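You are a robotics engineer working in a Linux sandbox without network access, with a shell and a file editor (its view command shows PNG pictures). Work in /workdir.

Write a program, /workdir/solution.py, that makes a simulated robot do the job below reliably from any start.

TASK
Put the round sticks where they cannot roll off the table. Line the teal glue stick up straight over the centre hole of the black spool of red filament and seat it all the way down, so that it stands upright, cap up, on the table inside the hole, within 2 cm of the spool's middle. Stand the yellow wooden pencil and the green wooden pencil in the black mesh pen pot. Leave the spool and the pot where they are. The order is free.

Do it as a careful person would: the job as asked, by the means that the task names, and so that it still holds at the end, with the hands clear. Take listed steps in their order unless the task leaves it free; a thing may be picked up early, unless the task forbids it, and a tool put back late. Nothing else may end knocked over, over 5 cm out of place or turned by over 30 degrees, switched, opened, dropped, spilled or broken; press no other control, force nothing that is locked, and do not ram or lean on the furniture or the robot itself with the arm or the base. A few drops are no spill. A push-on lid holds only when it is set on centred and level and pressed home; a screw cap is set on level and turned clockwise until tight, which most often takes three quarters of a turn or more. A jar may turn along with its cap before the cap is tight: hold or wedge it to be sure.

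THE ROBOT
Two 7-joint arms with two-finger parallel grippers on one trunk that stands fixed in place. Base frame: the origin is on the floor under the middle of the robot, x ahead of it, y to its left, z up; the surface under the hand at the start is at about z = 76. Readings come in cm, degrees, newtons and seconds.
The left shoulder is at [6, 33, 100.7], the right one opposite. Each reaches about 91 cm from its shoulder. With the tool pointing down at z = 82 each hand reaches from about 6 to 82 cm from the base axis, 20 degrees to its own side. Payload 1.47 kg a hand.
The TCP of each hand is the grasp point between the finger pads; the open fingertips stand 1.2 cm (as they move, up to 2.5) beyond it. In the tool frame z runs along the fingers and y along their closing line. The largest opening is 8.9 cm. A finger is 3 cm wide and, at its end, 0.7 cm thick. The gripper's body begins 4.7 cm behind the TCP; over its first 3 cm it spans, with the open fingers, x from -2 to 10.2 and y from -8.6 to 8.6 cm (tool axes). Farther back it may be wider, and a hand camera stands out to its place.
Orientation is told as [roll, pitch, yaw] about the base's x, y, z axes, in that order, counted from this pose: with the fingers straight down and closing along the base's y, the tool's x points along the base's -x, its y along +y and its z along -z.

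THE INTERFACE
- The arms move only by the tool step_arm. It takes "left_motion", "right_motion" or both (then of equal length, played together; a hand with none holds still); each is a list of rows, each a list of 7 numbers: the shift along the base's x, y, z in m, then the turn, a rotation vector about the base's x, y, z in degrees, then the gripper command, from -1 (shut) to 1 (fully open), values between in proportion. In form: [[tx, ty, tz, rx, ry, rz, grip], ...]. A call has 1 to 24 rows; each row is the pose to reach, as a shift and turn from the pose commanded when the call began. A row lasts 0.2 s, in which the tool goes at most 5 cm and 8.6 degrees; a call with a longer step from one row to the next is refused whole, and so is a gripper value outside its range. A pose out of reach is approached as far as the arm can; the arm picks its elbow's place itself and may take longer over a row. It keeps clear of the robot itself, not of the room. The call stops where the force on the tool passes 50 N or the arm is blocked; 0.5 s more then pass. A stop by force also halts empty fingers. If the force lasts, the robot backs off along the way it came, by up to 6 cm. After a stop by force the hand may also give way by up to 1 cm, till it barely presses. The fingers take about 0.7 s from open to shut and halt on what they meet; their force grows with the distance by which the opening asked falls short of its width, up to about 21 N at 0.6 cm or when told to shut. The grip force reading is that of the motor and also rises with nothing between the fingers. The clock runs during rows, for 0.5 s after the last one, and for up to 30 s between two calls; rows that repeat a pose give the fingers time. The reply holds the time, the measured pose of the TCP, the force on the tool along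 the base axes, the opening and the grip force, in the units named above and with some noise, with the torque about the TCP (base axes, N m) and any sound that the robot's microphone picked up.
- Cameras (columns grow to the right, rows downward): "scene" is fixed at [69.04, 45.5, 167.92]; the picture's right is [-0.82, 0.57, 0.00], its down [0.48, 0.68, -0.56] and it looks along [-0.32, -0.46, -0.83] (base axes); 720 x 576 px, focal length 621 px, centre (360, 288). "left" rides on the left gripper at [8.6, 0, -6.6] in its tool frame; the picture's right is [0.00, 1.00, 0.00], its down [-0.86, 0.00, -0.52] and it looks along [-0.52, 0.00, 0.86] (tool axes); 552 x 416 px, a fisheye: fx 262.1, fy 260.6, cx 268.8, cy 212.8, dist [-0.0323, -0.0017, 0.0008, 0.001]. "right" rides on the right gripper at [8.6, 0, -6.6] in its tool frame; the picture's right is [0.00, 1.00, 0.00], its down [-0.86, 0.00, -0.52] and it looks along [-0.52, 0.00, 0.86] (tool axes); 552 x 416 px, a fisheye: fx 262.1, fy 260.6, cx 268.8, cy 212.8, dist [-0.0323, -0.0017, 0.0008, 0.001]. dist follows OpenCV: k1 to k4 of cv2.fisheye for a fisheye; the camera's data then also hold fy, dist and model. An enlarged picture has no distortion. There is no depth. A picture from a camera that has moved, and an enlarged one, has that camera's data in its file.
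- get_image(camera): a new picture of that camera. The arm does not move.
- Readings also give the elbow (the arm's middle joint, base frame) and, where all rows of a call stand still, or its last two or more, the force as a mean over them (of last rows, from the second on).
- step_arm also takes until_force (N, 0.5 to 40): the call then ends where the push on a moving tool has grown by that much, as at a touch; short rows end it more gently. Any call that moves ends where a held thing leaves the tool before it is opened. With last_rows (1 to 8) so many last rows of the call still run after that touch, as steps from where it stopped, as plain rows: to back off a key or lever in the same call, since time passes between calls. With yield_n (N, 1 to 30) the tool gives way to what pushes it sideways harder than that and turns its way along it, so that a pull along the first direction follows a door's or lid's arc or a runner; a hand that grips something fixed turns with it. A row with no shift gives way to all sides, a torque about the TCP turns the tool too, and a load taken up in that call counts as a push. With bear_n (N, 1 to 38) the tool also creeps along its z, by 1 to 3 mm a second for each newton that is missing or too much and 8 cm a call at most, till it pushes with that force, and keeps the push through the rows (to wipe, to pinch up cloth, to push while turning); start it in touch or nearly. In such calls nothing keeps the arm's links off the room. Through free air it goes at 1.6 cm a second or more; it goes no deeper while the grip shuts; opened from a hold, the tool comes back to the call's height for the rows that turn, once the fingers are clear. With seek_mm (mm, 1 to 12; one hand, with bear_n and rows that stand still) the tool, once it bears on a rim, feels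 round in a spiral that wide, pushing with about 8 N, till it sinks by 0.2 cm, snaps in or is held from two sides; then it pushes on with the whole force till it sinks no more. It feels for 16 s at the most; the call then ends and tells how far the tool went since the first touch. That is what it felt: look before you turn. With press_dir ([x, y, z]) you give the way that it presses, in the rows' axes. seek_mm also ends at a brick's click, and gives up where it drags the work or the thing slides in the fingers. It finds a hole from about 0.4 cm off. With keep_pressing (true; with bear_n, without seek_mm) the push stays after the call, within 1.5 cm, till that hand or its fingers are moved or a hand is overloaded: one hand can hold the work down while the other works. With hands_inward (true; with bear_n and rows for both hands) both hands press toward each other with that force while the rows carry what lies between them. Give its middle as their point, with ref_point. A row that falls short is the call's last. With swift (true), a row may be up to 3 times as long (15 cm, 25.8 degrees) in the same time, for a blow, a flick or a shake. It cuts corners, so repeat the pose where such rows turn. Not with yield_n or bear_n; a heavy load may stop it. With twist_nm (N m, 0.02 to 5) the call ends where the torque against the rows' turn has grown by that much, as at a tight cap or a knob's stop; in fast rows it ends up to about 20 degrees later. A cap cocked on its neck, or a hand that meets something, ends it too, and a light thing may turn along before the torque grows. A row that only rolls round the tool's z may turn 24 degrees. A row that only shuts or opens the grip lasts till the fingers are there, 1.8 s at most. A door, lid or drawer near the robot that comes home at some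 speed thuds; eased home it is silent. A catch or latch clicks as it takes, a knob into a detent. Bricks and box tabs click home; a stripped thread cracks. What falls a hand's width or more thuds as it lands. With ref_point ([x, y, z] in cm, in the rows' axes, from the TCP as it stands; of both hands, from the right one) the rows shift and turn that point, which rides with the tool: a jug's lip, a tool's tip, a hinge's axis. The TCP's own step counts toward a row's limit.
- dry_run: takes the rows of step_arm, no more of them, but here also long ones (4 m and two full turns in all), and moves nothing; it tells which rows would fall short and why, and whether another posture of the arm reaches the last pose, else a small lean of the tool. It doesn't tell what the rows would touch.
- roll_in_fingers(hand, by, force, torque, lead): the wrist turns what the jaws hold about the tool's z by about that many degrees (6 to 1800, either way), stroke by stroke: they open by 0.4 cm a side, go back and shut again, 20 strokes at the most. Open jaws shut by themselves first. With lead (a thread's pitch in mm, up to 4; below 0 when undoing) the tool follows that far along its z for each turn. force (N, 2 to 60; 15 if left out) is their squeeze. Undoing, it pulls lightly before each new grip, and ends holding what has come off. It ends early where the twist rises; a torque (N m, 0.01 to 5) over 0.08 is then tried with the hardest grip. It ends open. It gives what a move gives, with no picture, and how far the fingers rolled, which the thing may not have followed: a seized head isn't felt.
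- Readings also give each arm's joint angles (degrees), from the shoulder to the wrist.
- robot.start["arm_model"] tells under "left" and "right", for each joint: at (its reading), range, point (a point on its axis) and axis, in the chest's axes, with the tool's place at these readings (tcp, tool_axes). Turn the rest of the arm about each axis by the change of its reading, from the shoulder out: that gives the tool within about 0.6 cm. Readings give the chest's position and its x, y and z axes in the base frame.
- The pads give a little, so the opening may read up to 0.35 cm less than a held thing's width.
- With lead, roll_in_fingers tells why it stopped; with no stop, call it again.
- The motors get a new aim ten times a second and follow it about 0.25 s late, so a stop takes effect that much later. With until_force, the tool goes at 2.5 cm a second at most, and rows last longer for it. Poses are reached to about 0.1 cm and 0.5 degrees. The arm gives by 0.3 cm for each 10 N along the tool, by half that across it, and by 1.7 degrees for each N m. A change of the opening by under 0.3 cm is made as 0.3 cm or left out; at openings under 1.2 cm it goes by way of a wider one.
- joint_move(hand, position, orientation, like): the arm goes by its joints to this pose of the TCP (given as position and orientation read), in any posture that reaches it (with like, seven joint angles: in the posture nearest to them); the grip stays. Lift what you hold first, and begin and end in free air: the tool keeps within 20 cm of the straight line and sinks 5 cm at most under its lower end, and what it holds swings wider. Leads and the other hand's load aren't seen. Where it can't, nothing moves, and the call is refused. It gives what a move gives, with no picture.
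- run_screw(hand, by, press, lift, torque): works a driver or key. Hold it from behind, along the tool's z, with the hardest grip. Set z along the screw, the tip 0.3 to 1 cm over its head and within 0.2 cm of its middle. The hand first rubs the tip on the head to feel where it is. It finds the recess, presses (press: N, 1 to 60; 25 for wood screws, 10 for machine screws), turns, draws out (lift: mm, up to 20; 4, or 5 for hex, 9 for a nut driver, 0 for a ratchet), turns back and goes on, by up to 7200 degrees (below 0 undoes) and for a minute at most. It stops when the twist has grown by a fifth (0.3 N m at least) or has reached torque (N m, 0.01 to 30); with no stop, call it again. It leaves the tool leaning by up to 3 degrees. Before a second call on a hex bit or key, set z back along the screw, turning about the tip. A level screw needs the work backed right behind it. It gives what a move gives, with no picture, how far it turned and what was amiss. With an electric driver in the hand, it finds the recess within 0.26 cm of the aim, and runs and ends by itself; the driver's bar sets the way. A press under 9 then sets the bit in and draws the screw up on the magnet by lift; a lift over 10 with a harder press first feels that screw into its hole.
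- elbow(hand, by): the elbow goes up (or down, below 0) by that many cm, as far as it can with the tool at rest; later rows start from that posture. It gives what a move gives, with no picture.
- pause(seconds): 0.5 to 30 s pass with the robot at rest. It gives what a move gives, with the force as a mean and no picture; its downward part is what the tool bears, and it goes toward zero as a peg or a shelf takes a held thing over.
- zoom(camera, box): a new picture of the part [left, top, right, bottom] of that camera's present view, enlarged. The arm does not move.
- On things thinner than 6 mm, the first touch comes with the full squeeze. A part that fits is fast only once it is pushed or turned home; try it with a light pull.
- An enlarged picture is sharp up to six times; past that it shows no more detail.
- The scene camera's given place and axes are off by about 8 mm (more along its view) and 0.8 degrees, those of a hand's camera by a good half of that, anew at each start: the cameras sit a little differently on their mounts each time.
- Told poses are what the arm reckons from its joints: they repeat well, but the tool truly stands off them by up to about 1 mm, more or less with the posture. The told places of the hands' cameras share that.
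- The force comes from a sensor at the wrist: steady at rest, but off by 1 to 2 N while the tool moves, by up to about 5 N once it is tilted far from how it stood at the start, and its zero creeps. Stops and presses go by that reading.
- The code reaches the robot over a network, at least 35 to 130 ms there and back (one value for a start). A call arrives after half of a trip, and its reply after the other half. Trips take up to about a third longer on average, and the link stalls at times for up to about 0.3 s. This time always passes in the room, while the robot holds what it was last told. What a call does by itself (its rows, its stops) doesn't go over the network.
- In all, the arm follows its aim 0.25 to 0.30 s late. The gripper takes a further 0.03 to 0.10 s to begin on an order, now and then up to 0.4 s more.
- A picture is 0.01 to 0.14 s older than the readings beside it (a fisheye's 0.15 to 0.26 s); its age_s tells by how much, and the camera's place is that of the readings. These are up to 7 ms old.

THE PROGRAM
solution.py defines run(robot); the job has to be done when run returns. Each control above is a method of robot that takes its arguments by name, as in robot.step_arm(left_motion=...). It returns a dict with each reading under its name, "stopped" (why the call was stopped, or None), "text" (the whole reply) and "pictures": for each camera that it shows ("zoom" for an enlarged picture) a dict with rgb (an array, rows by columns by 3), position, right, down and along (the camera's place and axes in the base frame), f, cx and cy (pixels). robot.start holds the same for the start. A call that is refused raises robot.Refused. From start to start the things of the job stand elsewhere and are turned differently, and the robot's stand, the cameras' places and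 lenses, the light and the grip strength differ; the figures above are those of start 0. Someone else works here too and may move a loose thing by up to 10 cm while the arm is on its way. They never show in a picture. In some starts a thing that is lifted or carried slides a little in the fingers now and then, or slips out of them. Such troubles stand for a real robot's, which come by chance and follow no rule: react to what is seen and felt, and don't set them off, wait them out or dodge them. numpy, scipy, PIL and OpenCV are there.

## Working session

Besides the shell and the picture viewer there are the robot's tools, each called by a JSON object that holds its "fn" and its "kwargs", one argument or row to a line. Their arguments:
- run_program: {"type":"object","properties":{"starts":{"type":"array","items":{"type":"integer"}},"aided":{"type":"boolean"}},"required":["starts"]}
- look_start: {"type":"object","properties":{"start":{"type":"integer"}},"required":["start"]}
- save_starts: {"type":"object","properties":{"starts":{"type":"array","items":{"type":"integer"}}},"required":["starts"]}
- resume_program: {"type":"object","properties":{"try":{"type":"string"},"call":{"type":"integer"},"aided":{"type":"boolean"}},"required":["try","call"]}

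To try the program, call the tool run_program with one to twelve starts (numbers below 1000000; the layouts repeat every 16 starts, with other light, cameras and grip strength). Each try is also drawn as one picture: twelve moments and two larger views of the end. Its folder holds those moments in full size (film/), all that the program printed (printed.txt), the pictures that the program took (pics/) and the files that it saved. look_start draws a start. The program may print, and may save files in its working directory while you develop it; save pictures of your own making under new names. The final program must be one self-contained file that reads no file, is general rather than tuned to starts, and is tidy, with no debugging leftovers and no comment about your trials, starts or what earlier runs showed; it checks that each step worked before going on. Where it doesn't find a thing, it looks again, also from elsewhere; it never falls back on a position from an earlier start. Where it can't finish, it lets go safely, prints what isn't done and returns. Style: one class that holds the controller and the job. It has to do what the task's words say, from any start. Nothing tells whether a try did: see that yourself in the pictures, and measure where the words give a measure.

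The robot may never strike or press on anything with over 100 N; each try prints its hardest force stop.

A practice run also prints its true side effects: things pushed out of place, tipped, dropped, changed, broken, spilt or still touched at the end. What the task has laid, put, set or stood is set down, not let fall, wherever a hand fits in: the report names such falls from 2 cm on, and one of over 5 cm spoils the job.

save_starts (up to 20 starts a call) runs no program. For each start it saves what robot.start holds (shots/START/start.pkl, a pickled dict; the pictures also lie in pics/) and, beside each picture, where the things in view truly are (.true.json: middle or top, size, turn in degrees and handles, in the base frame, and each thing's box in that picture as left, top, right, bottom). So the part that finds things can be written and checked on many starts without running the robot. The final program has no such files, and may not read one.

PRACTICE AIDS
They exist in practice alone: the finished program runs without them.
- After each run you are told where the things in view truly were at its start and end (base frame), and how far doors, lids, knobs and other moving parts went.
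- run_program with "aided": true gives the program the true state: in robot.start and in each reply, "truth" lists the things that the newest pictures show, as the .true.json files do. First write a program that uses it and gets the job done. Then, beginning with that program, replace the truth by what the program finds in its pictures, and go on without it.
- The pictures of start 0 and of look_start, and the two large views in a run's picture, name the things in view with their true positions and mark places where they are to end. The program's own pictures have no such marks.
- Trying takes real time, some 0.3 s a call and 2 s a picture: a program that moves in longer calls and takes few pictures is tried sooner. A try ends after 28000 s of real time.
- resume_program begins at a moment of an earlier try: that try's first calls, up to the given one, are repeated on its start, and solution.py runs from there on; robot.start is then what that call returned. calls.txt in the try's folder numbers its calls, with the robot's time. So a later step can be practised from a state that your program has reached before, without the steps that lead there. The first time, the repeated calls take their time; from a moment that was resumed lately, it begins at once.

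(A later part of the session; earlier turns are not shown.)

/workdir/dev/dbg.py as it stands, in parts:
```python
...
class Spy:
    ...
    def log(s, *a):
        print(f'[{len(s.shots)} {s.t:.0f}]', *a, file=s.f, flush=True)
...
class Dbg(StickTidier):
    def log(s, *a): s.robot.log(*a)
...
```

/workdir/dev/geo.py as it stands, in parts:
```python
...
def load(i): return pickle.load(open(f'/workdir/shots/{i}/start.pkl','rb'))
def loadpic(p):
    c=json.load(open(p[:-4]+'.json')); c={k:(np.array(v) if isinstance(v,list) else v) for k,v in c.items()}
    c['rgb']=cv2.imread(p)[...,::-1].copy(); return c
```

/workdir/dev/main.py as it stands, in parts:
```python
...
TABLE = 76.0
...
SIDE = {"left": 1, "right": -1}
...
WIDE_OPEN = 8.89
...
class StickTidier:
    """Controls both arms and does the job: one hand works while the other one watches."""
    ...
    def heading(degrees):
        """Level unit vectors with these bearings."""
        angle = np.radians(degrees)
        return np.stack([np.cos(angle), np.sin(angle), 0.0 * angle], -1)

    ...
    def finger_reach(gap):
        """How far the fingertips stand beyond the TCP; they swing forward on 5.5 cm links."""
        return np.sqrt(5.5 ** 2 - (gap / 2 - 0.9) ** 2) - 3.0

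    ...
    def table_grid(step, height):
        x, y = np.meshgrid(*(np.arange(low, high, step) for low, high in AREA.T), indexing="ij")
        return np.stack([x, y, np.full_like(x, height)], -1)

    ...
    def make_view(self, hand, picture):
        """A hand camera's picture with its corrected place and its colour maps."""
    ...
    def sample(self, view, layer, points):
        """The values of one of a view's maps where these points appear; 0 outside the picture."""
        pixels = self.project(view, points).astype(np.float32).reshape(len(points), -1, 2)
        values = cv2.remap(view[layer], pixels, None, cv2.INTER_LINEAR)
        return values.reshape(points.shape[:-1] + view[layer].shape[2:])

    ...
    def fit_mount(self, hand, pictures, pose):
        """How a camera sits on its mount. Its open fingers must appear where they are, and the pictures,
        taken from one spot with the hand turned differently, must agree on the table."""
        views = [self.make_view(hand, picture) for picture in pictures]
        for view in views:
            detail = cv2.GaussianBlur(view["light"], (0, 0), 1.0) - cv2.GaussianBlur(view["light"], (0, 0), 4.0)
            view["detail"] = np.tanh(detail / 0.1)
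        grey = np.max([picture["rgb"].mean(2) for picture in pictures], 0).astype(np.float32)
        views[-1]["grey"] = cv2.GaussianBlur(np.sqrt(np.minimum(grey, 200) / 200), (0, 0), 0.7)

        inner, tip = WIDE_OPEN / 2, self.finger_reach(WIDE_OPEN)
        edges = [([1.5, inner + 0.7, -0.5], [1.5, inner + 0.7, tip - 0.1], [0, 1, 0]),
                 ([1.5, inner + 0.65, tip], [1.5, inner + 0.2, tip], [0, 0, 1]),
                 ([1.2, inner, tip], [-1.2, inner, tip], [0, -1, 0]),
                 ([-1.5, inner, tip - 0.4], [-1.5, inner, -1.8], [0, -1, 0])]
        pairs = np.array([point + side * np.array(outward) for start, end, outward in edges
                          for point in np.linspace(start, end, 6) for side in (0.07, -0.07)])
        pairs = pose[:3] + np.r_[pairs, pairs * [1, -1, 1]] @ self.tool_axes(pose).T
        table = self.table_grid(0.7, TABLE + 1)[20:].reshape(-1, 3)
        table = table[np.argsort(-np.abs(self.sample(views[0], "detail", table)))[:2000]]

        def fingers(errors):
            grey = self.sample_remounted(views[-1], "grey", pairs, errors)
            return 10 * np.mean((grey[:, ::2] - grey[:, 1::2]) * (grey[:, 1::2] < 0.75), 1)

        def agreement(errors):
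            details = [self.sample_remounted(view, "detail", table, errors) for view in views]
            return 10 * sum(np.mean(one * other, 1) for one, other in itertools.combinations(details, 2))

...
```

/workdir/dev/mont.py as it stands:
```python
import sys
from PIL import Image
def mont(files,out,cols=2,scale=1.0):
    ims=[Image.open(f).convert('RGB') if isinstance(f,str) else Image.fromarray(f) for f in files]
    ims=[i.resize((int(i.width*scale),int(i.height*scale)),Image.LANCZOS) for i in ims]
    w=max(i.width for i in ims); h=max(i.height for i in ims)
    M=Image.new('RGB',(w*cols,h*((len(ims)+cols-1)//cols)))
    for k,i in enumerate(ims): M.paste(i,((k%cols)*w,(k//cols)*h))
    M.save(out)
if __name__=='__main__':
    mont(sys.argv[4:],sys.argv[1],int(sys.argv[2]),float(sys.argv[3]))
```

```bash
cd /workdir/dev; cat > summ.py <<'EOF'
import sys,re,glob,collections,numpy as np
stat=collections.defaultdict(list)
for f in sorted(sum([glob.glob(f'/workdir/runs/{a}*/log.txt') for a in sys.argv[1:]],[])):
    print('==',f.split('/')[-2])
    for l in open(f):
        l=l.rstrip(); tag=l.split(']')[0]+']'
        if ' obs ' in l:
            for part in l.split(' obs ')[1].split(' | '):
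                n=part[:3]; m=re.search(r' r(\d+) .* e\[(.*?)\]',part); note='MOVED' in part and ' IN' not in part
                if m:
                    v=[float(x) for x in re.findall(r'-?\d+\.?\d*',m.group(2))]; r=int(m.group(1))
                    e=abs(v[1]) if m.group(2)[0]=='a' else np.hypot(v[0],v[1])
                    stat[(n if n in('spo','pot','glu') else 'pen'+('IN' if ' IN' in part else ''),'near' if r<35 else 'far')].append(e)
                    if e>0.8 or (m.group(2)[0]=='a' and (abs(v[0])>1.3 or abs(v[2])>.3)): note=True
                if note: print('   ',tag,part)
                if 'UNSEEN' in part: stat[(n,'unseen')].append(0)
        elif re.search('TROUBLE|STOP|SHORT|REFUSED|SLID|LOOK|PUTBACK|SOUND|Traceback|Error|END|dry|joint_move|TEST',l): print('   ',l[:190])
        elif ' held ' in l:
            m=re.search(r'slant (\S+) was .*\] (\S+) z',l); stat[('slant','')].append(abs(float(m.group(1))-float(m.group(2))))
            if stat[('slant','')][-1]>3: print('   ',l[:150])
        elif ' cal ' in l and '-c' in sys.argv: print('   ',l)
        elif 'GRIP' in l and (float(l.split()[-1])>3 or not re.search('hold (3.8 gap 3.0|2.9 gap 6.0)',l)): print('   ',l)
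        elif ' seat ' in l and (l.endswith('None') or float(l.split()[-1][:-1])>4.5): print('   ',l)
print(' '.join(f'{k[0]}-{k[1]}:n{len(v)} m{np.median(v):.2f} x{max(v):.2f};' if k[1]!='unseen' else f'{k[0]}-unseen:{len(v)};' for k,v in sorted(stat.items())))
EOF
python3 summ.py 007 -c
```

```text
== 007_start1
    [3 18] cal left [-0.2  -0.49  1.66 -0.32 -0.35 -0.52]
    [6 32] cal right [-0.03 -0.23  0.39  0.29 -0.19  0.16]
    [34 101] gre[44.6 -46.1 77. -0. ] r46 .74/.88 e[a0.16 l0.38 z0.62 y-1.1]
    [38 118] glu[63.9 17.6 83.7 -0.2] r44 .94/.89 e[1.88 2.29 2.91] dz4.1/9.7 MOVED10.5
    [46 147] gre[44.5 -46.6 76.4 0. ] r20 .34/.96 e[a0.34 l1.84 z-0.02 y-0.8]
    [48 150] gre[41.2 -54.7 76.4 0. ] r19 .20/.83 e[a0.13 l-0.05 z-0.02 y0.4] MOVED8.9
    [48 164] TROUBLE green pencil it has moved
    [58 189]  seat (array([  34.9,   -6.4,   90.1,    0. ,   73. , -258.7]), 4.7)
    [66 237] END [np.True_, np.True_, np.True_] 27.676050585
== 007_start2
    [3 19] cal left [ 0.3  -0.11  0.39  0.1   0.29 -0.07]
    [6 34] cal right [-0.53 -0.4   0.79  0.12 -0.73 -0.06]
    [8 34] yel[42.3 -0.2 77.3 0. ] r53 .89/.55 e[a-0.70 l0.48 z0.88 y1.0]
    [10 42] spo[54.4 38.2] r86 .06/.34 e[1.07 3.25] MOVED3.7
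    [10 42] yel[43. 0.5 76.4 0. ] r54 .00/.56 e[a0.10 l1.12 z-0.02 y1.7] MOVED1.6
    [16 54] spo[54.2 37.6] r85 .04/.34 e[0.9 2.68]
    [16 54] yel[43.1 0.5 76.4 0. ] r55 .00/.56 e[a0.15 l1.12 z-0.02 y2.0]
    [18 57] spo[53.4 35. ] r22 .52/.06 e[0.12 0.07] MOVED2.7
    [18 57] yel[43.1 0.5 76.4 0. ] r55 .00/.57 e[a0.15 l1.12 z-0.02 y2.0]
    [20 59] yel[43.1 0.5 76.4 0. ] r55 .00/.57 e[a0.14 l1.13 z-0.02 y1.9]
    [24 71] spo[54.2 38. ] r85 .04/.32 e[0.9 3.06] MOVED3.3
    [24 71] glu[53.6 35.2 83.4 -0.9] r26 .89/.71 e[0.11 0.21 2.61] dz9.9/9.7 MOVED3.6
    [24 71] yel[43.1 0.6 76.4 0. ] r55 .00/.64 e[a0.14 l1.15 z-0.02 y1.7]
    [26 76] spo[53.3 34.7] r50 .56/.05 e[-0.01 -0.23] MOVED3.4
    [26 76] yel[42.4 -0.2 77.2 0. ] r53 .88/.57 e[a-0.63 l0.49 z0.83 y1.0]
    [28 85] yel[42.3 -0.3 76.9 0. ] r23 .86/.94 e[a-0.77 l0.37 z0.55 y0.9]
    [30 89] yel[43.5 -0.9 76.4 0. ] r20 .74/.95 e[a-0.29 l3.16 z-0.02 y13.0]
    [32 91] yel[47.2 -10.9 76.4 0. ] r23 .03/.93 e[a-0.63 l0.37 z-0.02 y0.9] MOVED14.1
    [32 97] TROUBLE yellow pencil it has moved
    [48 146] gre[55.1 -38.2 76.4 -0. ] r64 .00/.44 e[a2.93 l-0.09 z-0.02 y-1.1] MOVED2.6
    [48 155] SHORT right hand out of reach, approached as far as the arm can: row 6 (row 6: joint 3, 7 at its end (1 is at the shoulder); short by 1.0 cm and 3.0 degrees)
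    [48 159] joint_move [28.3, -43.5, -25.3, 128.0, 3.8, 86.2, -163.4]
    [50 162] gre[54.7 -35. 76.4 0. ] r50 .01/.63 e[a-0.17 l0.62 z-0.02 y0.3] MOVED3.3
    [66 220] SHORT right hand out of reach, approached as far as the arm can: row 16 (row 16: joint 6, 7 at its end (1 is at the shoulder); short by 0.3 cm and 1.0 degrees)
    [66 220] SHORT right hand out of reach, approached as far as the arm can: row 1 (row 1: joint 6, 7 at its end (1 is at the shoulder); short by 0.9 cm and 0.0 degrees)
    [66 225] joint_move [28.4, -43.6, -25.4, 128.1, 4.0, 86.0, -163.7]
    [68 228] yel[48. 15.7 84.4 -0.9] r43 .85/0.04 e[1.51 0.09 0.76] dz15.9/14.6 MOVED4.3 IN
    [68 228] gre[47.5 16.6 84.4 -0.9] r42 .76/0.05 e[0.98 0.96 0.83] dz16.1/14.6 MOVED6.4 IN
    [68 233] END [np.True_, np.True_, np.True_] 27.160147484
== 007_start5
    [3 19] cal left [-0.2  -0.16  0.07  0.21 -0.23 -0.05]
    [6 32] cal right [ 0.53 -0.28  0.76  0.36 -0.28 -0.29]
    [58 207] END [np.True_, np.True_, np.True_] 24.809003639
== 007_start6
    [3 18] cal left [ 0.55 -0.17  0.78  0.09  0.63 -0.06]
    [6 32] cal right [ 0.04 -0.13  0.24 -0.08 -0.19 -0.12]
    [8 32] yel[47.4 -9.3 76.4 0. ] r52 .88/.61 e[a-1.98 l-0.24 z-0.02 y-0.1]
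    [16 51]  seat (array([64.8,  8.3, 84. ,  0. , -0. , 37.2]), 5.1)
    [32 89] glu[65.6 7.4 80.9 -1. ] r59 .84/.00 e[0.7 -1.01 0.05] dz9.7/9.7 MOVED2.0 IN
    [34 97] pot[61.7 -22. ] r76 .39/.01 e[0.77 -1.61] MOVED2.0
    [36 99] pot[61.9 -22.3] r76 .40/.02 e[0.97 -1.9 ]
    [40 115] pot[61. -20.7] r36 .03/.52 e[0.14 -0.3 ] MOVED1.8
    [40 115] yel[61.7 -20.2 83.8 -0.8] r28 .63/.98 e[-0.38 -0.82 0.28] dz14.6/14.5 MOVED4.3 IN
    [44 131] yel[61.8 -20.3 83.8 -0.8] r18 .67/.55 e[-0.34 -0.87 0.31] dz14.6/14.5 IN
    [50 143] yel[60.2 -19.2 83.8 -0.8] r69 .50/.09 e[-1.92 0.24 0.31] dz14.8/14.5 MOVED4.8 IN
    [52 151] yel[60.1 -19.1 83.8 -0.8] r69 .45/.00 e[-2.04 0.3 0.31] dz14.8/14.5 IN
    [58 183] END [np.True_, np.True_, np.True_] 23.384981429
glu-far:n30 m0.36 x2.96; glu-near:n19 m0.16 x0.78; gre-unseen:5; pen-far:n48 m0.45 x1.15; pen-near:n37 m0.11 x3.16; penIN-far:n8 m0.99 x2.06; penIN-near:n15 m0.31 x0.93; pot-far:n27 m0.28 x2.13; pot-near:n4 m0.19 x0.54; pot-unseen:9; slant-:n26 m0.00 x2.00; spo-far:n19 m0.31 x3.42; spo-near:n12 m0.14 x0.32; yel-unseen:2;
```

```bash
cd /workdir/dev; cat > rp.py <<'EOF'
import sys,glob,pickle,types,time,os
from geo import *
from main import *
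np.set_printoptions(precision=2,suppress=True,linewidth=200)
def run_dirs(*pre): return sorted(sum([glob.glob(f'/workdir/runs/{a}*') for a in pre],[]))
def shots(d):
    S=pickle.load(open(d+'/shots.pkl','rb')); F=sorted([f for f in glob.glob(d+'/pics/*.png') if not os.path.basename(f).startswith('000')],key=lambda f:int(os.path.basename(f).split('_')[0]))
    assert len(F)==len(S),(len(F),len(S))
    for s,f in zip(S,F): s['file']=f; assert s['hand'] in os.path.basename(f)
    return S
def ctl(): return StickTidier(types.SimpleNamespace(start=load(0)))
def view(c,s): return c.make_view(s['hand'],loadpic(s['file']))
EOF
cat > t_cal.py <<'EOF'
from rp import *
from scipy.optimize import minimize
cache='/tmp/truemount.pkl'; TM=pickle.load(open(cache,'rb')) if os.path.exists(cache) else {}
def truefit(c,S,h,x0):
    items=[]; c.mount_error[h]=np.zeros(6)
    for s in S:
        if s['hand']!=h or s['load']: continue
        v=view(c,s); T=[]
        for t in s['truth']:
            if 'centre' not in t: continue
            p=np.array(t['centre'])
            if t['name']=='pencil' and p[2]<76.5:
                u=c.heading(t['yaw']); st=np.r_[p+.55*u,u][None]
                T+=[(c.stick_match,n,st) for n in ('yellow pencil','green pencil') if n in s['places'] and np.linalg.norm(s['places'][n][:3]-p)<4]
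            if t['name']=='glue stick' and t['tilt']<2 and p[2]<81: T.append((c.stick_match,'glue stick',np.r_[p[:2],80.85,0,0,-1][None]))
            if t['name'] in('pen pot','filament spool'): T.append((c.holder_match,t['name'].split()[1],np.r_[p[:2],76][None]))
        items.append(({k:v[k] for k in v if k not in('rgb','bare')},T))
    items=items[:3]+items[3::2]
    def f(e):
        tot=0
        for v,T in items:
            w={**v,'origin':v['origin']+e[:3]@v['axes'],'axes':Rot.from_rotvec(e[3:],degrees=True).as_matrix()@v['axes']}
            tot+=sum(m(w,n,p)[0] for m,n,p in T)
        return -tot/sum(len(T) for v,T in items)
    r=minimize(f,x0,method='Nelder-Mead',options=dict(initial_simplex=np.r_[[x0],x0+.4*np.eye(6)],maxfev=500))
    r=minimize(f,r.x,method='Nelder-Mead',options=dict(initial_simplex=np.r_[[r.x],r.x-.25*np.eye(6)],maxfev=400))
    return r.x,-r.fun,-f(x0)
E=[]
for d in run_dirs(*sys.argv[1:]):
    S=shots(d); c=ctl()
    for k,h in enumerate(SIDE):
        C=[s for s in S if s['hand']==h and not s['mount'].any()]; c.mount_error[h]=np.zeros(6)
        e=c.fit_mount(h,[loadpic(s['file']) for s in C],C[-1]['pose'])
        if (d,h) not in TM: TM[d,h]=truefit(c,S,h,e); pickle.dump(TM,open(cache,'wb'))
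        print(d[-10:],h[0],'true',TM[d,h][0],'%.2f/%.2f'%TM[d,h][1:],'diff',e-TM[d,h][0]); E.append(e-TM[d,h][0])
print('mean',np.mean(E,0),'sd',np.std(E,0))
EOF
time python3 t_cal.py 007
```

```text
007_start1 l true [-0.24 -0.39  1.35 -0.19 -0.53 -0.25] 0.49/0.34 diff [ 0.04 -0.1   0.32 -0.13  0.17 -0.26]
007_start1 r true [ 0.08 -0.24  0.04  0.1   0.22  0.84] 0.45/0.16 diff [-0.11  0.01  0.35  0.19 -0.41 -0.68]
007_start2 l true [ 0.16  0.41  0.04 -0.44 -0.16 -0.14] 0.57/0.44 diff [ 0.15 -0.53  0.34  0.54  0.45  0.07]
007_start2 r true [-0.22 -0.31  0.33 -0.14  0.76 -0.08] 0.36/0.06 diff [-0.31 -0.09  0.46  0.26 -1.49  0.02]
007_start5 l true [-0.07 -0.13 -0.29  0.41 -0.05 -0.16] 0.56/0.46 diff [-0.12 -0.03  0.36 -0.21 -0.18  0.11]
007_start5 r true [ 0.69 -0.    0.47  0.06 -0.01 -0.3 ] 0.56/0.53 diff [-0.16 -0.28  0.28  0.3  -0.27  0.01]
007_start6 l true [ 0.35  0.09  0.42 -0.39 -0.46  0.04] 0.45/0.16 diff [ 0.21 -0.26  0.37  0.48  1.09 -0.1 ]
007_start6 r true [ 0.12 -0.11  0.02 -0.12  0.35 -0.15] 0.53/0.35 diff [-0.08 -0.01  0.21  0.04 -0.54  0.03]
mean [-0.05 -0.16  0.34  0.18 -0.15 -0.1 ] sd [0.16 0.17 0.07 0.25 0.71 0.24]
real	2m3.668s
user	1m53.914s
sys	0m10.057s
```

```bash
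cd /workdir/dev; cat > t_cal2.py <<'EOF'
from rp import *
from mont import mont
TM=pickle.load(open('/tmp/truemount.pkl','rb'))
d='/workdir/runs/007_start2'; h='right'; S=shots(d); c=ctl(); C=[s for s in S if s['hand']==h and not s['mount'].any()]
ims=[]
for e in (TM[d,h][0],c.fit_mount(h,[loadpic(s['file']) for s in C],C[-1]['pose'])):
    c.mount_error[h]=e; g=c.table_grid(.2,77.)[::-1,::-1]; print(e)
    ims.append(np.clip(np.stack([c.sample(view(c,s),'rgb',g).mean(-1) for s in C],-1),0,255).astype(np.uint8))
for s in C: p=loadpic(s['file']); print(s['pose'],p['position'],p['age_s'])
mont(ims,'/tmp/m.png',2,1.1)
EOF
python3 t_cal2.py
```

```text
[-0.22 -0.31  0.33 -0.14  0.76 -0.08]
[-0.53 -0.4   0.79  0.13 -0.74 -0.05]
[ 33.55 -32.43 110.2   -9.9   10.     0.1 ] [ 26.13 -31.34 118.14] 0.233
[ 31.39 -38.1  111.69   9.8   -0.1  -59.7 ] [ 26.02 -31.21 118.23] 0.25
[ 34.96 -30.01 111.98  22.2    0.2   -8.1 ] [ 26.08 -31.3  118.15] 0.23
```

View /tmp/m.png

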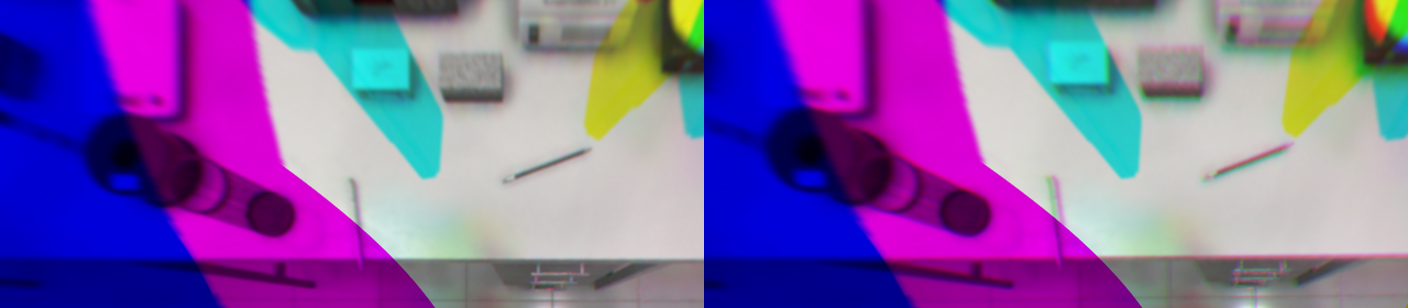

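```bash
cd /workdir/dev; python3 - <<'EOF'
s=open('main.py').read()
def rep(a,b):
    global s
    assert s.count(a)==1,(a,s.count(a)); s=s.replace(a,b)
rep('''            view["detail"] = np.tanh(detail / 0.1)
''','''            view["detail"] = np.tanh(detail / 0.1)
            view["texture"] = cv2.GaussianBlur(np.abs(view["detail"]), (0, 0), 7.0)
''')
rep('''        table = self.table_grid(0.7, TABLE + 1)[20:].reshape(-1, 3)
        table = table[np.argsort(-np.abs(self.sample(views[0], "detail", table)))[:2000]]
''','''        table = self.table_grid(0.5, TABLE + 1)[16:].reshape(-1, 3)
        texture = np.median([self.sample(view, "texture", table) for view in views], 0)
        table = self.random.choice(table, 3000, replace=False, p=texture / texture.sum())
''')
rep('''            return 10 * sum(np.mean(one * other, 1) for one, other in itertools.combinations(details, 2))''',
'''            return -30 * sum(np.mean(np.minimum(np.abs(one - other), 0.7), 1)
                             for one, other in itertools.combinations(details, 2))''')
rep("inner, tip = WIDE_OPEN / 2, self.finger_reach(WIDE_OPEN)\n        edges","inner, tip = WIDE_OPEN / 2 + 0.12, self.finger_reach(WIDE_OPEN)\n        edges")
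open('main.py','w').write(s)
EOF
time python3 t_cal.py 007
```

```text
007_start1 l true [-0.24 -0.39  1.35 -0.19 -0.53 -0.25] 0.49/0.34 diff [-0.01 -0.21  0.11  0.15  0.05 -0.06]
007_start1 r true [ 0.08 -0.24  0.04  0.1   0.22  0.84] 0.45/0.16 diff [-0.1  -0.05  0.08 -0.14 -0.08  0.02]
007_start2 l true [ 0.16  0.41  0.04 -0.44 -0.16 -0.14] 0.57/0.44 diff [ 0.12 -0.59  0.07  0.52  0.15 -0.15]
007_start2 r true [-0.22 -0.31  0.33 -0.14  0.76 -0.08] 0.36/0.06 diff [-0.07 -0.07  0.14 -0.22 -0.13  0.14]
007_start5 l true [-0.07 -0.13 -0.29  0.41 -0.05 -0.16] 0.56/0.46 diff [-0.13 -0.12  0.09 -0.05 -0.22  0.04]
007_start5 r true [ 0.69 -0.    0.47  0.06 -0.01 -0.3 ] 0.56/0.53 diff [-0.13 -0.34  0.01  0.23 -0.18  0.04]
007_start6 l true [ 0.35  0.09  0.42 -0.39 -0.46  0.04] 0.45/0.16 diff [ 0.02 -0.28  0.07  0.17  0.16  0.01]
007_start6 r true [ 0.12 -0.11  0.02 -0.12  0.35 -0.15] 0.53/0.35 diff [ 0.07 -0.06 -0.07 -0.02  0.11 -0.  ]
mean [-0.03 -0.21  0.06  0.08 -0.02  0.  ] sd [0.09 0.17 0.06 0.22 0.14 0.08]
real	0m16.453s
user	0m12.407s
sys	0m4.798s
```

```bash
cd /workdir/dev; wc -l main.py dbg.py; sed -n 1,420p main.py
```

```text
  994 main.py
   88 dbg.py
 1082 total
"""Seats the glue stick in the filament spool and stands both pencils in the pen pot.

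Lengths are in cm and angles in degrees, in the base frame unless a name says "tool".
A pose is [x, y, z, roll, pitch, yaw] of a TCP; its yaw is not wrapped, so that it also tells
which way round the wrist gets there. A stick is [x, y, z of its middle, unit axis], the axis
pointing from the end that is to be on top to its foot.
"""
import contextlib
import itertools

import cv2
import numpy as np
from scipy.spatial.transform import Rotation

TABLE = 76.0
AREA = np.array([[28.0, -64.0], [84.0, 64.0]])      # where things are looked for
SIDE = {"left": 1, "right": -1}
SHOULDER = {hand: np.array([6.0, 33.0 * side, 100.7]) for hand, side in SIDE.items()}
REST = {hand: np.array([35.0, 30.0 * side, 112.0, -22.0 * side, 0.0, 8.0 * side])
        for hand, side in SIDE.items()}
CAMERA_ON_TOOL = np.array([8.62, 0.0, -6.61])
WIDE_OPEN = 8.89
UP = np.array([0.0, 0.0, 1.0])

HOLDERS = {
    "spool": {"radius": 7.0, "bore": 2.6, "floor": TABLE, "top": TABLE + 4.4},
    "pot": {"radius": 4.0, "bore": 3.7, "floor": TABLE + 0.4, "top": TABLE + 9.8},
}
# paint: colour, from and to along the axis. plain: from and to of a part that shows by its edges only.
# holds: distances of the grip from the top end. gaps: openings on the way to the grip.
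# leans: slants at which it is put in. most_lean: the slant up to which it counts as standing.
PENCIL = {"length": 17.2, "radius": 0.38, "holder": "pot", "holds": (3.8, 2.6, 1.6), "gaps": (3.0, 1.8),
          "leans": (15, 21), "most_lean": 45}
STICKS = {
    "glue stick": {"length": 9.7, "radius": 1.22, "holder": "spool", "holds": (2.9, 2.0), "gaps": (6.0, 4.0),
                   "leans": (0,), "most_lean": 12,
                   "paint": ("teal", -4.7, -0.95), "plain": (0.0, 4.4)},
    "yellow pencil": {**PENCIL, "paint": ("yellow", -6.7, 6.7)},
    "green pencil": {**PENCIL, "paint": ("green", -6.7, 6.7)},
}
THINGS = [*HOLDERS, *STICKS]
SEEN = 0.3                                          # least match that counts as a sighting
FREE = 0.1                                          # handicap of a pose that rests on nothing known
STAGES = (12.0, 6.0, 2.0)                           # heights over a grip from which the hand aims
LOOKOUTS = [np.array([x, y, TABLE]) for x, y in ((48, 5), (45, 35), (45, -30), (66, -15), (66, 20),
                                                 (50, -55), (50, 58))]
TOUCH = 3.0                                         # force (N) that ends a guarded move
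ATTEMPTS = 7                                        # for each stick


class StickTidier:
    """Controls both arms and does the job: one hand works while the other one watches."""

    def __init__(self, robot):
        self.robot = robot
        self.state = robot.start
        self.random = np.random.default_rng(0)
        self.grip = {hand: 1.0 for hand in SIDE}
        self.yaw = {hand: 0.0 for hand in SIDE}
        self.mount_error = {hand: np.zeros(6) for hand in SIDE}
        self.rest_joints = {}
        self.places = {}                # where each thing was last seen
        self.ranges = {}                # and from how far
        self.clutter = np.zeros((0, 3))
        self.failed_poses = []
        self.load = None                # name, place in the tool frame and first grip pose of what is held

    # ------------------------------------------------------------------ geometry

    @staticmethod
    def unit(vectors):
        return vectors / np.maximum(np.linalg.norm(vectors, axis=-1, keepdims=True), 1e-9)

    @staticmethod
    def heading(degrees):
        """Level unit vectors with these bearings."""
        angle = np.radians(degrees)
        return np.stack([np.cos(angle), np.sin(angle), 0.0 * angle], -1)

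    @staticmethod
    def bearing(vector):
        return np.degrees(np.arctan2(vector[..., 1], vector[..., 0]))

    @staticmethod
    def tool_axes(pose):
        """The tool's axes as columns, for one pose or several."""
        return Rotation.from_euler("xyz", pose[..., 3:], degrees=True).as_matrix() * [-1.0, 1.0, -1.0]

    @staticmethod
    def finger_reach(gap):
        """How far the fingertips stand beyond the TCP; they swing forward on 5.5 cm links."""
        return np.sqrt(5.5 ** 2 - (gap / 2 - 0.9) ** 2) - 3.0

    def ring(self, count):
        return self.heading(np.arange(count) * 360.0 / count)

    @staticmethod
    def table_grid(step, height):
        x, y = np.meshgrid(*(np.arange(low, high, step) for low, high in AREA.T), indexing="ij")
        return np.stack([x, y, np.full_like(x, height)], -1)

    def climb(self, score, start, spread, rounds=6, count=120):
        """Improves start by a shrinking random search along the rows of spread."""
        best = start
        for shrink in 0.6 ** np.arange(rounds):
            trials = best + shrink * self.random.standard_normal((count, len(spread))) @ spread
            trials[0] = best
            scores = score(trials)
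            elite = trials[np.argsort(scores)[-count // 15:]]
            choice = np.array([elite.mean(0), elite[-1]])
            middle, top = score(choice)
            best = choice[0] if middle > top - 0.01 else choice[1]
        return best

    # ------------------------------------------------------------------ cameras

    def make_view(self, hand, picture):
        """A hand camera's picture with its corrected place and its colour maps."""
        axes = np.array([picture["right"], picture["down"], picture["along"]], float)
        shift, turn = np.split(self.mount_error[hand], 2)
        view = {"origin": picture["position"] + shift @ axes,
                "axes": Rotation.from_rotvec(turn, degrees=True).as_matrix() @ axes,
                "focal": np.array([picture["f"], picture["fy"]]),
                "centre": np.array([picture["cx"], picture["cy"]]) - 0.5,
                "lens": np.r_[picture["dist"][::-1], 1.0],
                "rgb": cv2.GaussianBlur(picture["rgb"].astype(np.float32), (0, 0), 0.6)}
        seen = self.sample(view, "rgb", self.table_grid(1.0, TABLE)[8:36]).reshape(-1, 3)
        seen = seen[seen.min(1) > 80]
        table = np.median(seen, 0) if len(seen) > 50 else np.full(3, 200.0)
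        red, green, blue = np.moveaxis(view["rgb"] / table.astype(np.float32), -1, 0)
        bright = np.maximum(np.maximum(red, green), blue)
        scale = bright + 0.15
        yellow = np.minimum(red, green) - blue - 2.0 * np.maximum(0.8 * red - green, 0)
        teal = np.minimum(green, blue) - red - 0.7 * np.abs(green - blue)
        view["yellow"] = np.clip((yellow / scale - 0.06) / 0.22, 0, 1)
        view["green"] = np.clip(((green - np.maximum(red, blue)) / scale - 0.03) / 0.15, 0, 1)
        view["teal"] = np.clip((teal / scale - 0.06) / 0.15, 0, 1)
        view["light"] = np.log((red + green + blue) / 3 + 0.05)
        view["edge"] = np.clip(np.hypot(*np.gradient(view["light"])) / 0.04 - 0.25, 0, 1)
        view["dark"] = np.clip((0.7 - bright) / 0.2, 0, 1) * (bright > 0.03)
        tint = (bright - np.minimum(np.minimum(red, green), blue)) / scale
        view["bare"] = cv2.blur(((tint < 0.055) & (bright > 0.5)).astype(np.float32), (7, 7))
        return view

    @staticmethod
    def project(view, points):
        local = (points - view["origin"]) @ view["axes"].T
        off_axis = np.maximum(np.hypot(local[..., 0], local[..., 1]), 1e-6)
        angle = np.minimum(np.arctan2(off_axis, local[..., 2]), 1.5)
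        stretch = angle * np.polyval(view["lens"], angle * angle) / off_axis
        return local[..., :2] * stretch[..., None] * view["focal"] + view["centre"]

    def sample(self, view, layer, points):
        """The values of one of a view's maps where these points appear; 0 outside the picture."""
        pixels = self.project(view, points).astype(np.float32).reshape(len(points), -1, 2)
        values = cv2.remap(view[layer], pixels, None, cv2.INTER_LINEAR)
        return values.reshape(points.shape[:-1] + view[layer].shape[2:])

    @staticmethod
    def raise_to(view, point, heights):
        """The points at these heights that appear where the given one does."""
        ray = point - view["origin"]
        return view["origin"] + ray * ((heights - view["origin"][2]) / ray[2])[:, None]

    def picture(self, hand):
        return self.robot.get_image(camera=hand)["pictures"][hand]

    def look(self):
        return [self.make_view(hand, self.picture(hand)) for hand in SIDE]

    def sample_remounted(self, view, layer, points, errors):
        """What sample would give if the camera were shifted and turned by each of these errors."""
        local = (points - view["origin"]) @ view["axes"].T - errors[:, None, :3]
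        turns = Rotation.from_rotvec(errors[:, 3:], degrees=True).as_matrix()
        return self.sample({**view, "origin": 0.0, "axes": np.eye(3)}, layer, local @ turns.transpose(0, 2, 1))

    def fit_mount(self, hand, pictures, pose):
        """How a camera sits on its mount. Its open fingers must appear where they are, and the pictures,
        taken from one spot with the hand turned differently, must agree on the table."""
        views = [self.make_view(hand, picture) for picture in pictures]
        for view in views:
            detail = cv2.GaussianBlur(view["light"], (0, 0), 1.0) - cv2.GaussianBlur(view["light"], (0, 0), 4.0)
            view["detail"] = np.tanh(detail / 0.1)
            view["texture"] = cv2.GaussianBlur(np.abs(view["detail"]), (0, 0), 7.0)
        grey = np.max([picture["rgb"].mean(2) for picture in pictures], 0).astype(np.float32)
        views[-1]["grey"] = cv2.GaussianBlur(np.sqrt(np.minimum(grey, 200) / 200), (0, 0), 0.7)

        inner, tip = WIDE_OPEN / 2 + 0.12, self.finger_reach(WIDE_OPEN)
        edges = [([1.5, inner + 0.7, -0.5], [1.5, inner + 0.7, tip - 0.1], [0, 1, 0]),
                 ([1.5, inner + 0.65, tip], [1.5, inner + 0.2, tip], [0, 0, 1]),
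                 ([1.2, inner, tip], [-1.2, inner, tip], [0, -1, 0]),
                 ([-1.5, inner, tip - 0.4], [-1.5, inner, -1.8], [0, -1, 0])]
        pairs = np.array([point + side * np.array(outward) for start, end, outward in edges
                          for point in np.linspace(start, end, 6) for side in (0.07, -0.07)])
        pairs = pose[:3] + np.r_[pairs, pairs * [1, -1, 1]] @ self.tool_axes(pose).T
        table = self.table_grid(0.5, TABLE + 1)[16:].reshape(-1, 3)
        texture = np.median([self.sample(view, "texture", table) for view in views], 0)
        table = self.random.choice(table, 3000, replace=False, p=texture / texture.sum())

        def fingers(errors):
            grey = self.sample_remounted(views[-1], "grey", pairs, errors)
            return 10 * np.mean((grey[:, ::2] - grey[:, 1::2]) * (grey[:, 1::2] < 0.75), 1)

        def agreement(errors):
            details = [self.sample_remounted(view, "detail", table, errors) for view in views]
            return -30 * sum(np.mean(np.minimum(np.abs(one - other), 0.7), 1)
                             for one, other in itertools.combinations(details, 2))

        steps = np.arange(-1.2, 1.21, 0.12)
        grid = np.array(list(itertools.product(steps, steps, 1.4 * steps, [0], [0], [0])))
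        shifts = np.diag([0.08, 0.08, 0.15, 0, 0, 0])[:3]
        fingertips = (pairs.mean(0) - views[-1]["origin"]) @ views[-1]["axes"].T
        turns = np.c_[np.cross(np.radians(np.eye(3)), fingertips), np.eye(3)]
        error = self.climb(fingers, grid[np.argmax(fingers(grid))], shifts)
        error = self.climb(agreement, error, 0.7 * turns, count=200)
        return self.climb(fingers, error, shifts, count=200)

    # ------------------------------------------------------------------ finding things

    def refine(self, score, views, guesses, spread, settle=np.asarray):
        """Takes the best of the guesses and improves it, trusting the nearer camera more."""
        start = guesses[np.argmax(score(settle(guesses), None))]
        weights = [1 / np.linalg.norm(start[:3] - view["origin"]) for view in views]
        return settle(self.climb(lambda trials: score(settle(trials), weights), start, spread)[None])

    def holder_match(self, view, name, centres, slack=0.0):
        """How well the outline of the spool or the pot, standing at each centre, fits a view."""
        radius, top = HOLDERS[name]["radius"], HOLDERS[name]["top"] - TABLE
        ring = self.ring(32)
        facing = ((view["origin"] - centres) @ ring.T > radius)[..., None]

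        def light(distance, height):
            return self.sample(view, "light", centres[:, None] + distance * ring + height * UP)

        def outline(height):
            level = np.where(facing, 0.1, height)
            return np.mean([np.clip(light(radius + width, level) - light(radius - width, level), -0.3, 1)
                            for width in (0.15 + slack, 0.4 + slack)], (0, 2))

        if name == "spool":
            face = self.sample(view, "dark", centres[:, None] + np.r_[3.6 * ring, 5.8 * ring] + top * UP)
            return outline(top) * face.mean(1)
        face = self.sample(view, "dark", centres[:, None] + np.r_[1.2 * ring[::4], 3.0 * ring[::2]] + 0.4 * UP)
        wire = np.min([light(radius - 0.13 + shift, top - 0.1) for shift in {-slack, 0, slack}], 0)
        beside = (light(radius + 0.35 + slack, top - 0.1) + light(radius - 0.6 - slack, top - 0.1)) / 2
        rim = np.clip((beside - wire) / 0.5, -0.3, 1).mean(1)
        return np.sqrt(np.maximum(outline(0.7), 0) * np.maximum(rim, 0)) * face.mean(1)

    def find_holder(self, name, views):
        """The best fitting place for the middle of the foot of the spool or the pot, if any."""
        grid = self.table_grid(0.5, TABLE).reshape(-1, 3)
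        for other in HOLDERS.keys() & self.places.keys():
            apart = np.linalg.norm(grid - self.places[other], axis=1)
            grid = grid[apart < 14 if other == name else apart > 10]
        spots = self.ring(8) * 0.65 * HOLDERS[name]["radius"]
        spots[:, 2] = HOLDERS[name]["top"] - TABLE if name == "spool" else 0.4
        dark = np.max([self.sample(view, "dark", grid[:, None] + spots).mean(1) for view in views], 0)
        if not np.any(dark > 0.6):
            return None

        def score(centres, weights):
            slack = 0.25 if weights is None else 0.0
            return np.average([self.holder_match(view, name, centres, slack) for view in views], 0, weights)

        return self.refine(score, views, grid[dark > 0.6], 0.3 * np.eye(3)[:2])[0]

    def stick_match(self, view, name, sticks):
        """How well each stick fits a view: its colour on it, and none beside it or past its ends."""
        spec = STICKS[name]
        radius, (colour, start, end) = spec["radius"], spec["paint"]
        middle, axis = sticks[:, None, :3], sticks[:, None, 3:]
        points = middle + axis * np.linspace(start, end, 2 * int((end - start) / 3) + 7)[:, None]
        rays = points - view["origin"]
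        distance = np.linalg.norm(rays, axis=-1, keepdims=True)
        margin = 0.12 + 1.5 * distance / view["focal"][0]
        across = self.unit(np.cross(axis, rays))
        on = np.mean([self.sample(view, colour, points + share * radius * across) for share in (-0.7, 0, 0.7)], 0)
        beside = np.maximum(*(self.sample(view, colour, points + sign * (radius + margin) * across)
                              for sign in (-1, 1)))
        ends = np.s_[:, [0, -1]]
        rays = rays[ends] / distance[ends]
        outward = np.cross(rays, across[ends]) * np.array([[-1], [1]])
        edge = points[ends] + outward * radius * np.abs(np.sum(rays * axis, -1, keepdims=True))
        inside, outside = (self.sample(view, colour, edge + sign * outward * margin[ends]) for sign in (-1, 1))
        match = 0.8 * (on - beside)[:, 1:-1].mean(1) + 0.2 * (inside - outside).mean(1)
        if "plain" in spec:
            points = middle + axis * np.linspace(*spec["plain"], 6)[:, None]
            outline = np.concatenate([points + sign * radius * across[:, -1:] for sign in (-1, 1)], 1)
            match *= 0.7 + 0.3 * self.sample(view, "edge", outline).mean(1)
        return match

    def plausibility(self, name, sticks):
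        """A bonus for poses near the last known one, and a penalty for those inside something solid."""
        spec, points = STICKS[name], self.spine(name, sticks, 9)
        bonus = -np.maximum(TABLE - 0.3 - points[..., 2].min(1), 0)
        for other in HOLDERS.keys() & self.places.keys():
            holder = HOLDERS[other]
            off_centre = np.linalg.norm((points - self.places[other])[..., :2], axis=-1)
            hollow = (off_centre < holder["bore"] - spec["radius"] + 0.8) & (np.abs(sticks[:, 5:]) > 0.7)
            bonus -= 0.3 * np.any((points[..., 2] < holder["top"] - 0.5) & (off_centre < holder["radius"] - 0.5)
                                  & ~hollow, 1)
        if name in self.places:
            bonus += 0.08 * np.exp(-(self.shift(name, self.places[name], sticks) / 2) ** 2)
        return bonus

    def patches(self, view, name):
        """The largest patches of a stick's colour, as the two ends of each in the table's plane."""
        step, grid = 0.25, self.table_grid(0.25, TABLE)
        colour = self.sample(view, STICKS[name]["paint"][0], grid)
        if STICKS[name]["holder"] == "pot":
            colour = cv2.morphologyEx(colour, cv2.MORPH_TOPHAT, np.ones((int(2.75 / step),) * 2, np.uint8))
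        count, labels = cv2.connectedComponents(cv2.dilate((colour > 0.35).astype(np.uint8), np.ones((3, 3))))
        mass = np.bincount(labels.ravel(), (colour * (colour > 0.35)).ravel(), count)
        found = []
        for label in np.argsort(-mass)[:5]:
            if mass[label] * step ** 2 > 0.6:
                points = grid[(labels == label) & (colour > 0.35)]
                centre = points.mean(0)
                along = np.linalg.svd(points - centre, full_matrices=False)[2][0]
                found.append(centre + np.outer(np.percentile((points - centre) @ along, [1, 99]), along))
        return found

    def pencil_guesses(self, name, views):
        """Sets of (possible poses, ways they may be adjusted, handicap): lying, and anyhow."""
        spec = STICKS[name]
        half, heights = spec["paint"][2], TABLE + spec["radius"] + np.arange(0, 16, 0.7)
        lying, loose = [], []
        for view in views:
            for ends in self.patches(view, name):
                first, second = (self.raise_to(view, end, heights) for end in ends)
                axis = self.unit(second[0] - first[0])
                lying += [np.r_[(first[0] + second[0]) / 2 + shift * axis, axis] for shift in np.arange(-5, 5.1, 0.5)]
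                first, second = np.repeat(first, len(heights), 0), np.tile(second, (len(heights), 1))
                fits = np.abs(np.linalg.norm(second - first, axis=1) - 1.5 * half) < 0.65 * half
                first, second = first[fits], second[fits]
                axis = self.unit(second - first)
                loose += [*np.c_[first + half * axis, axis], *np.c_[second - half * axis, axis]]
        return [(lying, [0.25, 0.25, 0, 0.025, 0.025, 0], 0.0), (loose, [0.3] * 3 + [0.04] * 3, FREE)]

    def glue_guesses(self, name, views):
        """Sets of (possible poses, ways they may be adjusted, handicap): upright, lying, and anyhow."""
        spec = STICKS[name]
        cap = np.mean(spec["paint"][1:])
        level = self.ring(24)
        slanted = np.concatenate([[-UP]] + [level[::2] * np.cos(dip) - UP * np.sin(dip) for dip in (0, 0.5, 1.15)])
        kinds = [([-UP], [spec["length"] / 2 - cap], [0.3, 0.3, 0, 0, 0, 0], 0.0),
                 (level, [spec["radius"]], [0.3, 0.3, 0, 0.08, 0.08, 0], 0.02),
                 (slanted, np.arange(2.0, 13.0, 0.8), [0.3] * 3 + [0.08] * 3, FREE)]
        spots = [(view, ends.mean(0)) for view in views for ends in self.patches(view, name)]
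        return [([np.r_[centre - cap * axis, axis] for view, spot in spots
                  for centre in self.raise_to(view, spot, TABLE + np.array(heights)) for axis in axes],
                 spread, handicap) for axes, heights, spread, handicap in kinds]

    def straightened(self, sticks):
        return np.c_[sticks[:, :3], self.unit(sticks[:, 3:])]

    def leaning(self, name, sticks):
        """The nearest poses in which sticks stand on their holder's floor and lean on its rim."""
        spec = STICKS[name]
        holder, centre = HOLDERS[spec["holder"]], self.places[spec["holder"]]
        inner, ends = holder["bore"] - spec["radius"], []
        for height, least in ((holder["floor"], 0.5 * inner), (holder["top"], inner - 0.3)):
            offsets = (sticks[:, :3] + sticks[:, 3:] * (height - sticks[:, 2:3]) / sticks[:, 5:] - centre) * [1, 1, 0]
            radii = np.clip(np.linalg.norm(offsets, axis=1, keepdims=True), least, inner + 0.2)
            ends.append(centre + self.unit(offsets) * radii + (height - TABLE) * UP)
        axes = self.unit(ends[0] - ends[1])
        rise = spec["radius"] * np.linalg.norm(axes[:, :2], axis=1, keepdims=True) * UP
        return np.c_[ends[0] + rise - axes * spec["length"] / 2, axes]

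    def leaning_guesses(self, name):
        spec = STICKS[name]
        holder, centre = HOLDERS[spec["holder"]], self.places[spec["holder"]]
        circle = centre + (holder["bore"] - spec["radius"]) * self.ring(36)
        feet = np.repeat(circle + (holder["floor"] - TABLE) * UP, len(circle), 0)
        axes = self.unit(feet - np.tile(circle + (holder["top"] - TABLE) * UP, (len(circle), 1)))
        return np.c_[feet - spec["length"] / 2 * axes, axes][axes[:, 2] > -0.96]

    def find_stick(self, name, views):
        """The best fitting pose of a stick, if any. A pose that rests on nothing known needs both views."""
        def score(sticks, weights):
            matches = [self.stick_match(view, name, sticks) for view in views]
            return np.average(matches, 0, weights) + self.plausibility(name, sticks)

        guess = self.pencil_guesses if "pencil" in name else self.glue_guesses
        kinds = [(*kind, self.straightened) for kind in guess(name, views)]
        if STICKS[name]["holder"] in self.places:
            kinds.append((self.leaning_guesses(name), [0.2, 0.2, 0, 0.03, 0.03, 0],
                          -0.08 if "pencil" in name and self.in_place(name) else 0.04,
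                          lambda sticks: self.leaning(name, sticks)))
        best, best_merit = None, 0.0
        for sticks, spread, handicap, settle in kinds:
            if len(sticks):
                stick = self.refine(score, views, np.array(sticks[:30000]), np.diag(spread), settle)
                matches = [self.stick_match(view, name, stick)[0] for view in views]
                merit = (min if handicap == FREE else np.mean)(matches) + self.plausibility(name, stick)[0] - handicap
                if merit > best_merit:
                    best, best_merit = stick[0], merit
        return best

    def find_clutter(self, views):
        """Points on the far part of the table, and stacked over them, that no view shows to be free."""
        feet = self.table_grid(2.5, TABLE).reshape(-1, 3)
        apart = np.linalg.norm(feet[:, None, :2] - self.obstacles()[:, :2], axis=-1).min(1, initial=99)
        points = feet[(feet[:, 0] > 52) & (apart > 3.5), None] + np.outer([1.0, 4.5, 8.0, 11.5], UP)
        covered = np.all([self.sample(view, "bare", points) < 0.75 for view in views], 0)
        return points[np.logical_and.accumulate(covered, axis=1)]

    # ------------------------------------------------------------------ keeping track of things

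    @staticmethod
    def spine(name, sticks, count=2):
        """Points along each stick, from its top to its foot."""
        shares = np.linspace(-0.5, 0.5, count)[:, None] * STICKS[name]["length"]
        return sticks[..., None, :3] + shares * sticks[..., None, 3:]

    def shift(self, name, old, new):
        """How far apart two places of a thing are; a pencil may point either way."""
        if name in HOLDERS:
            return np.linalg.norm(new - old)
        old, new = self.spine(name, old), self.spine(name, new)
```

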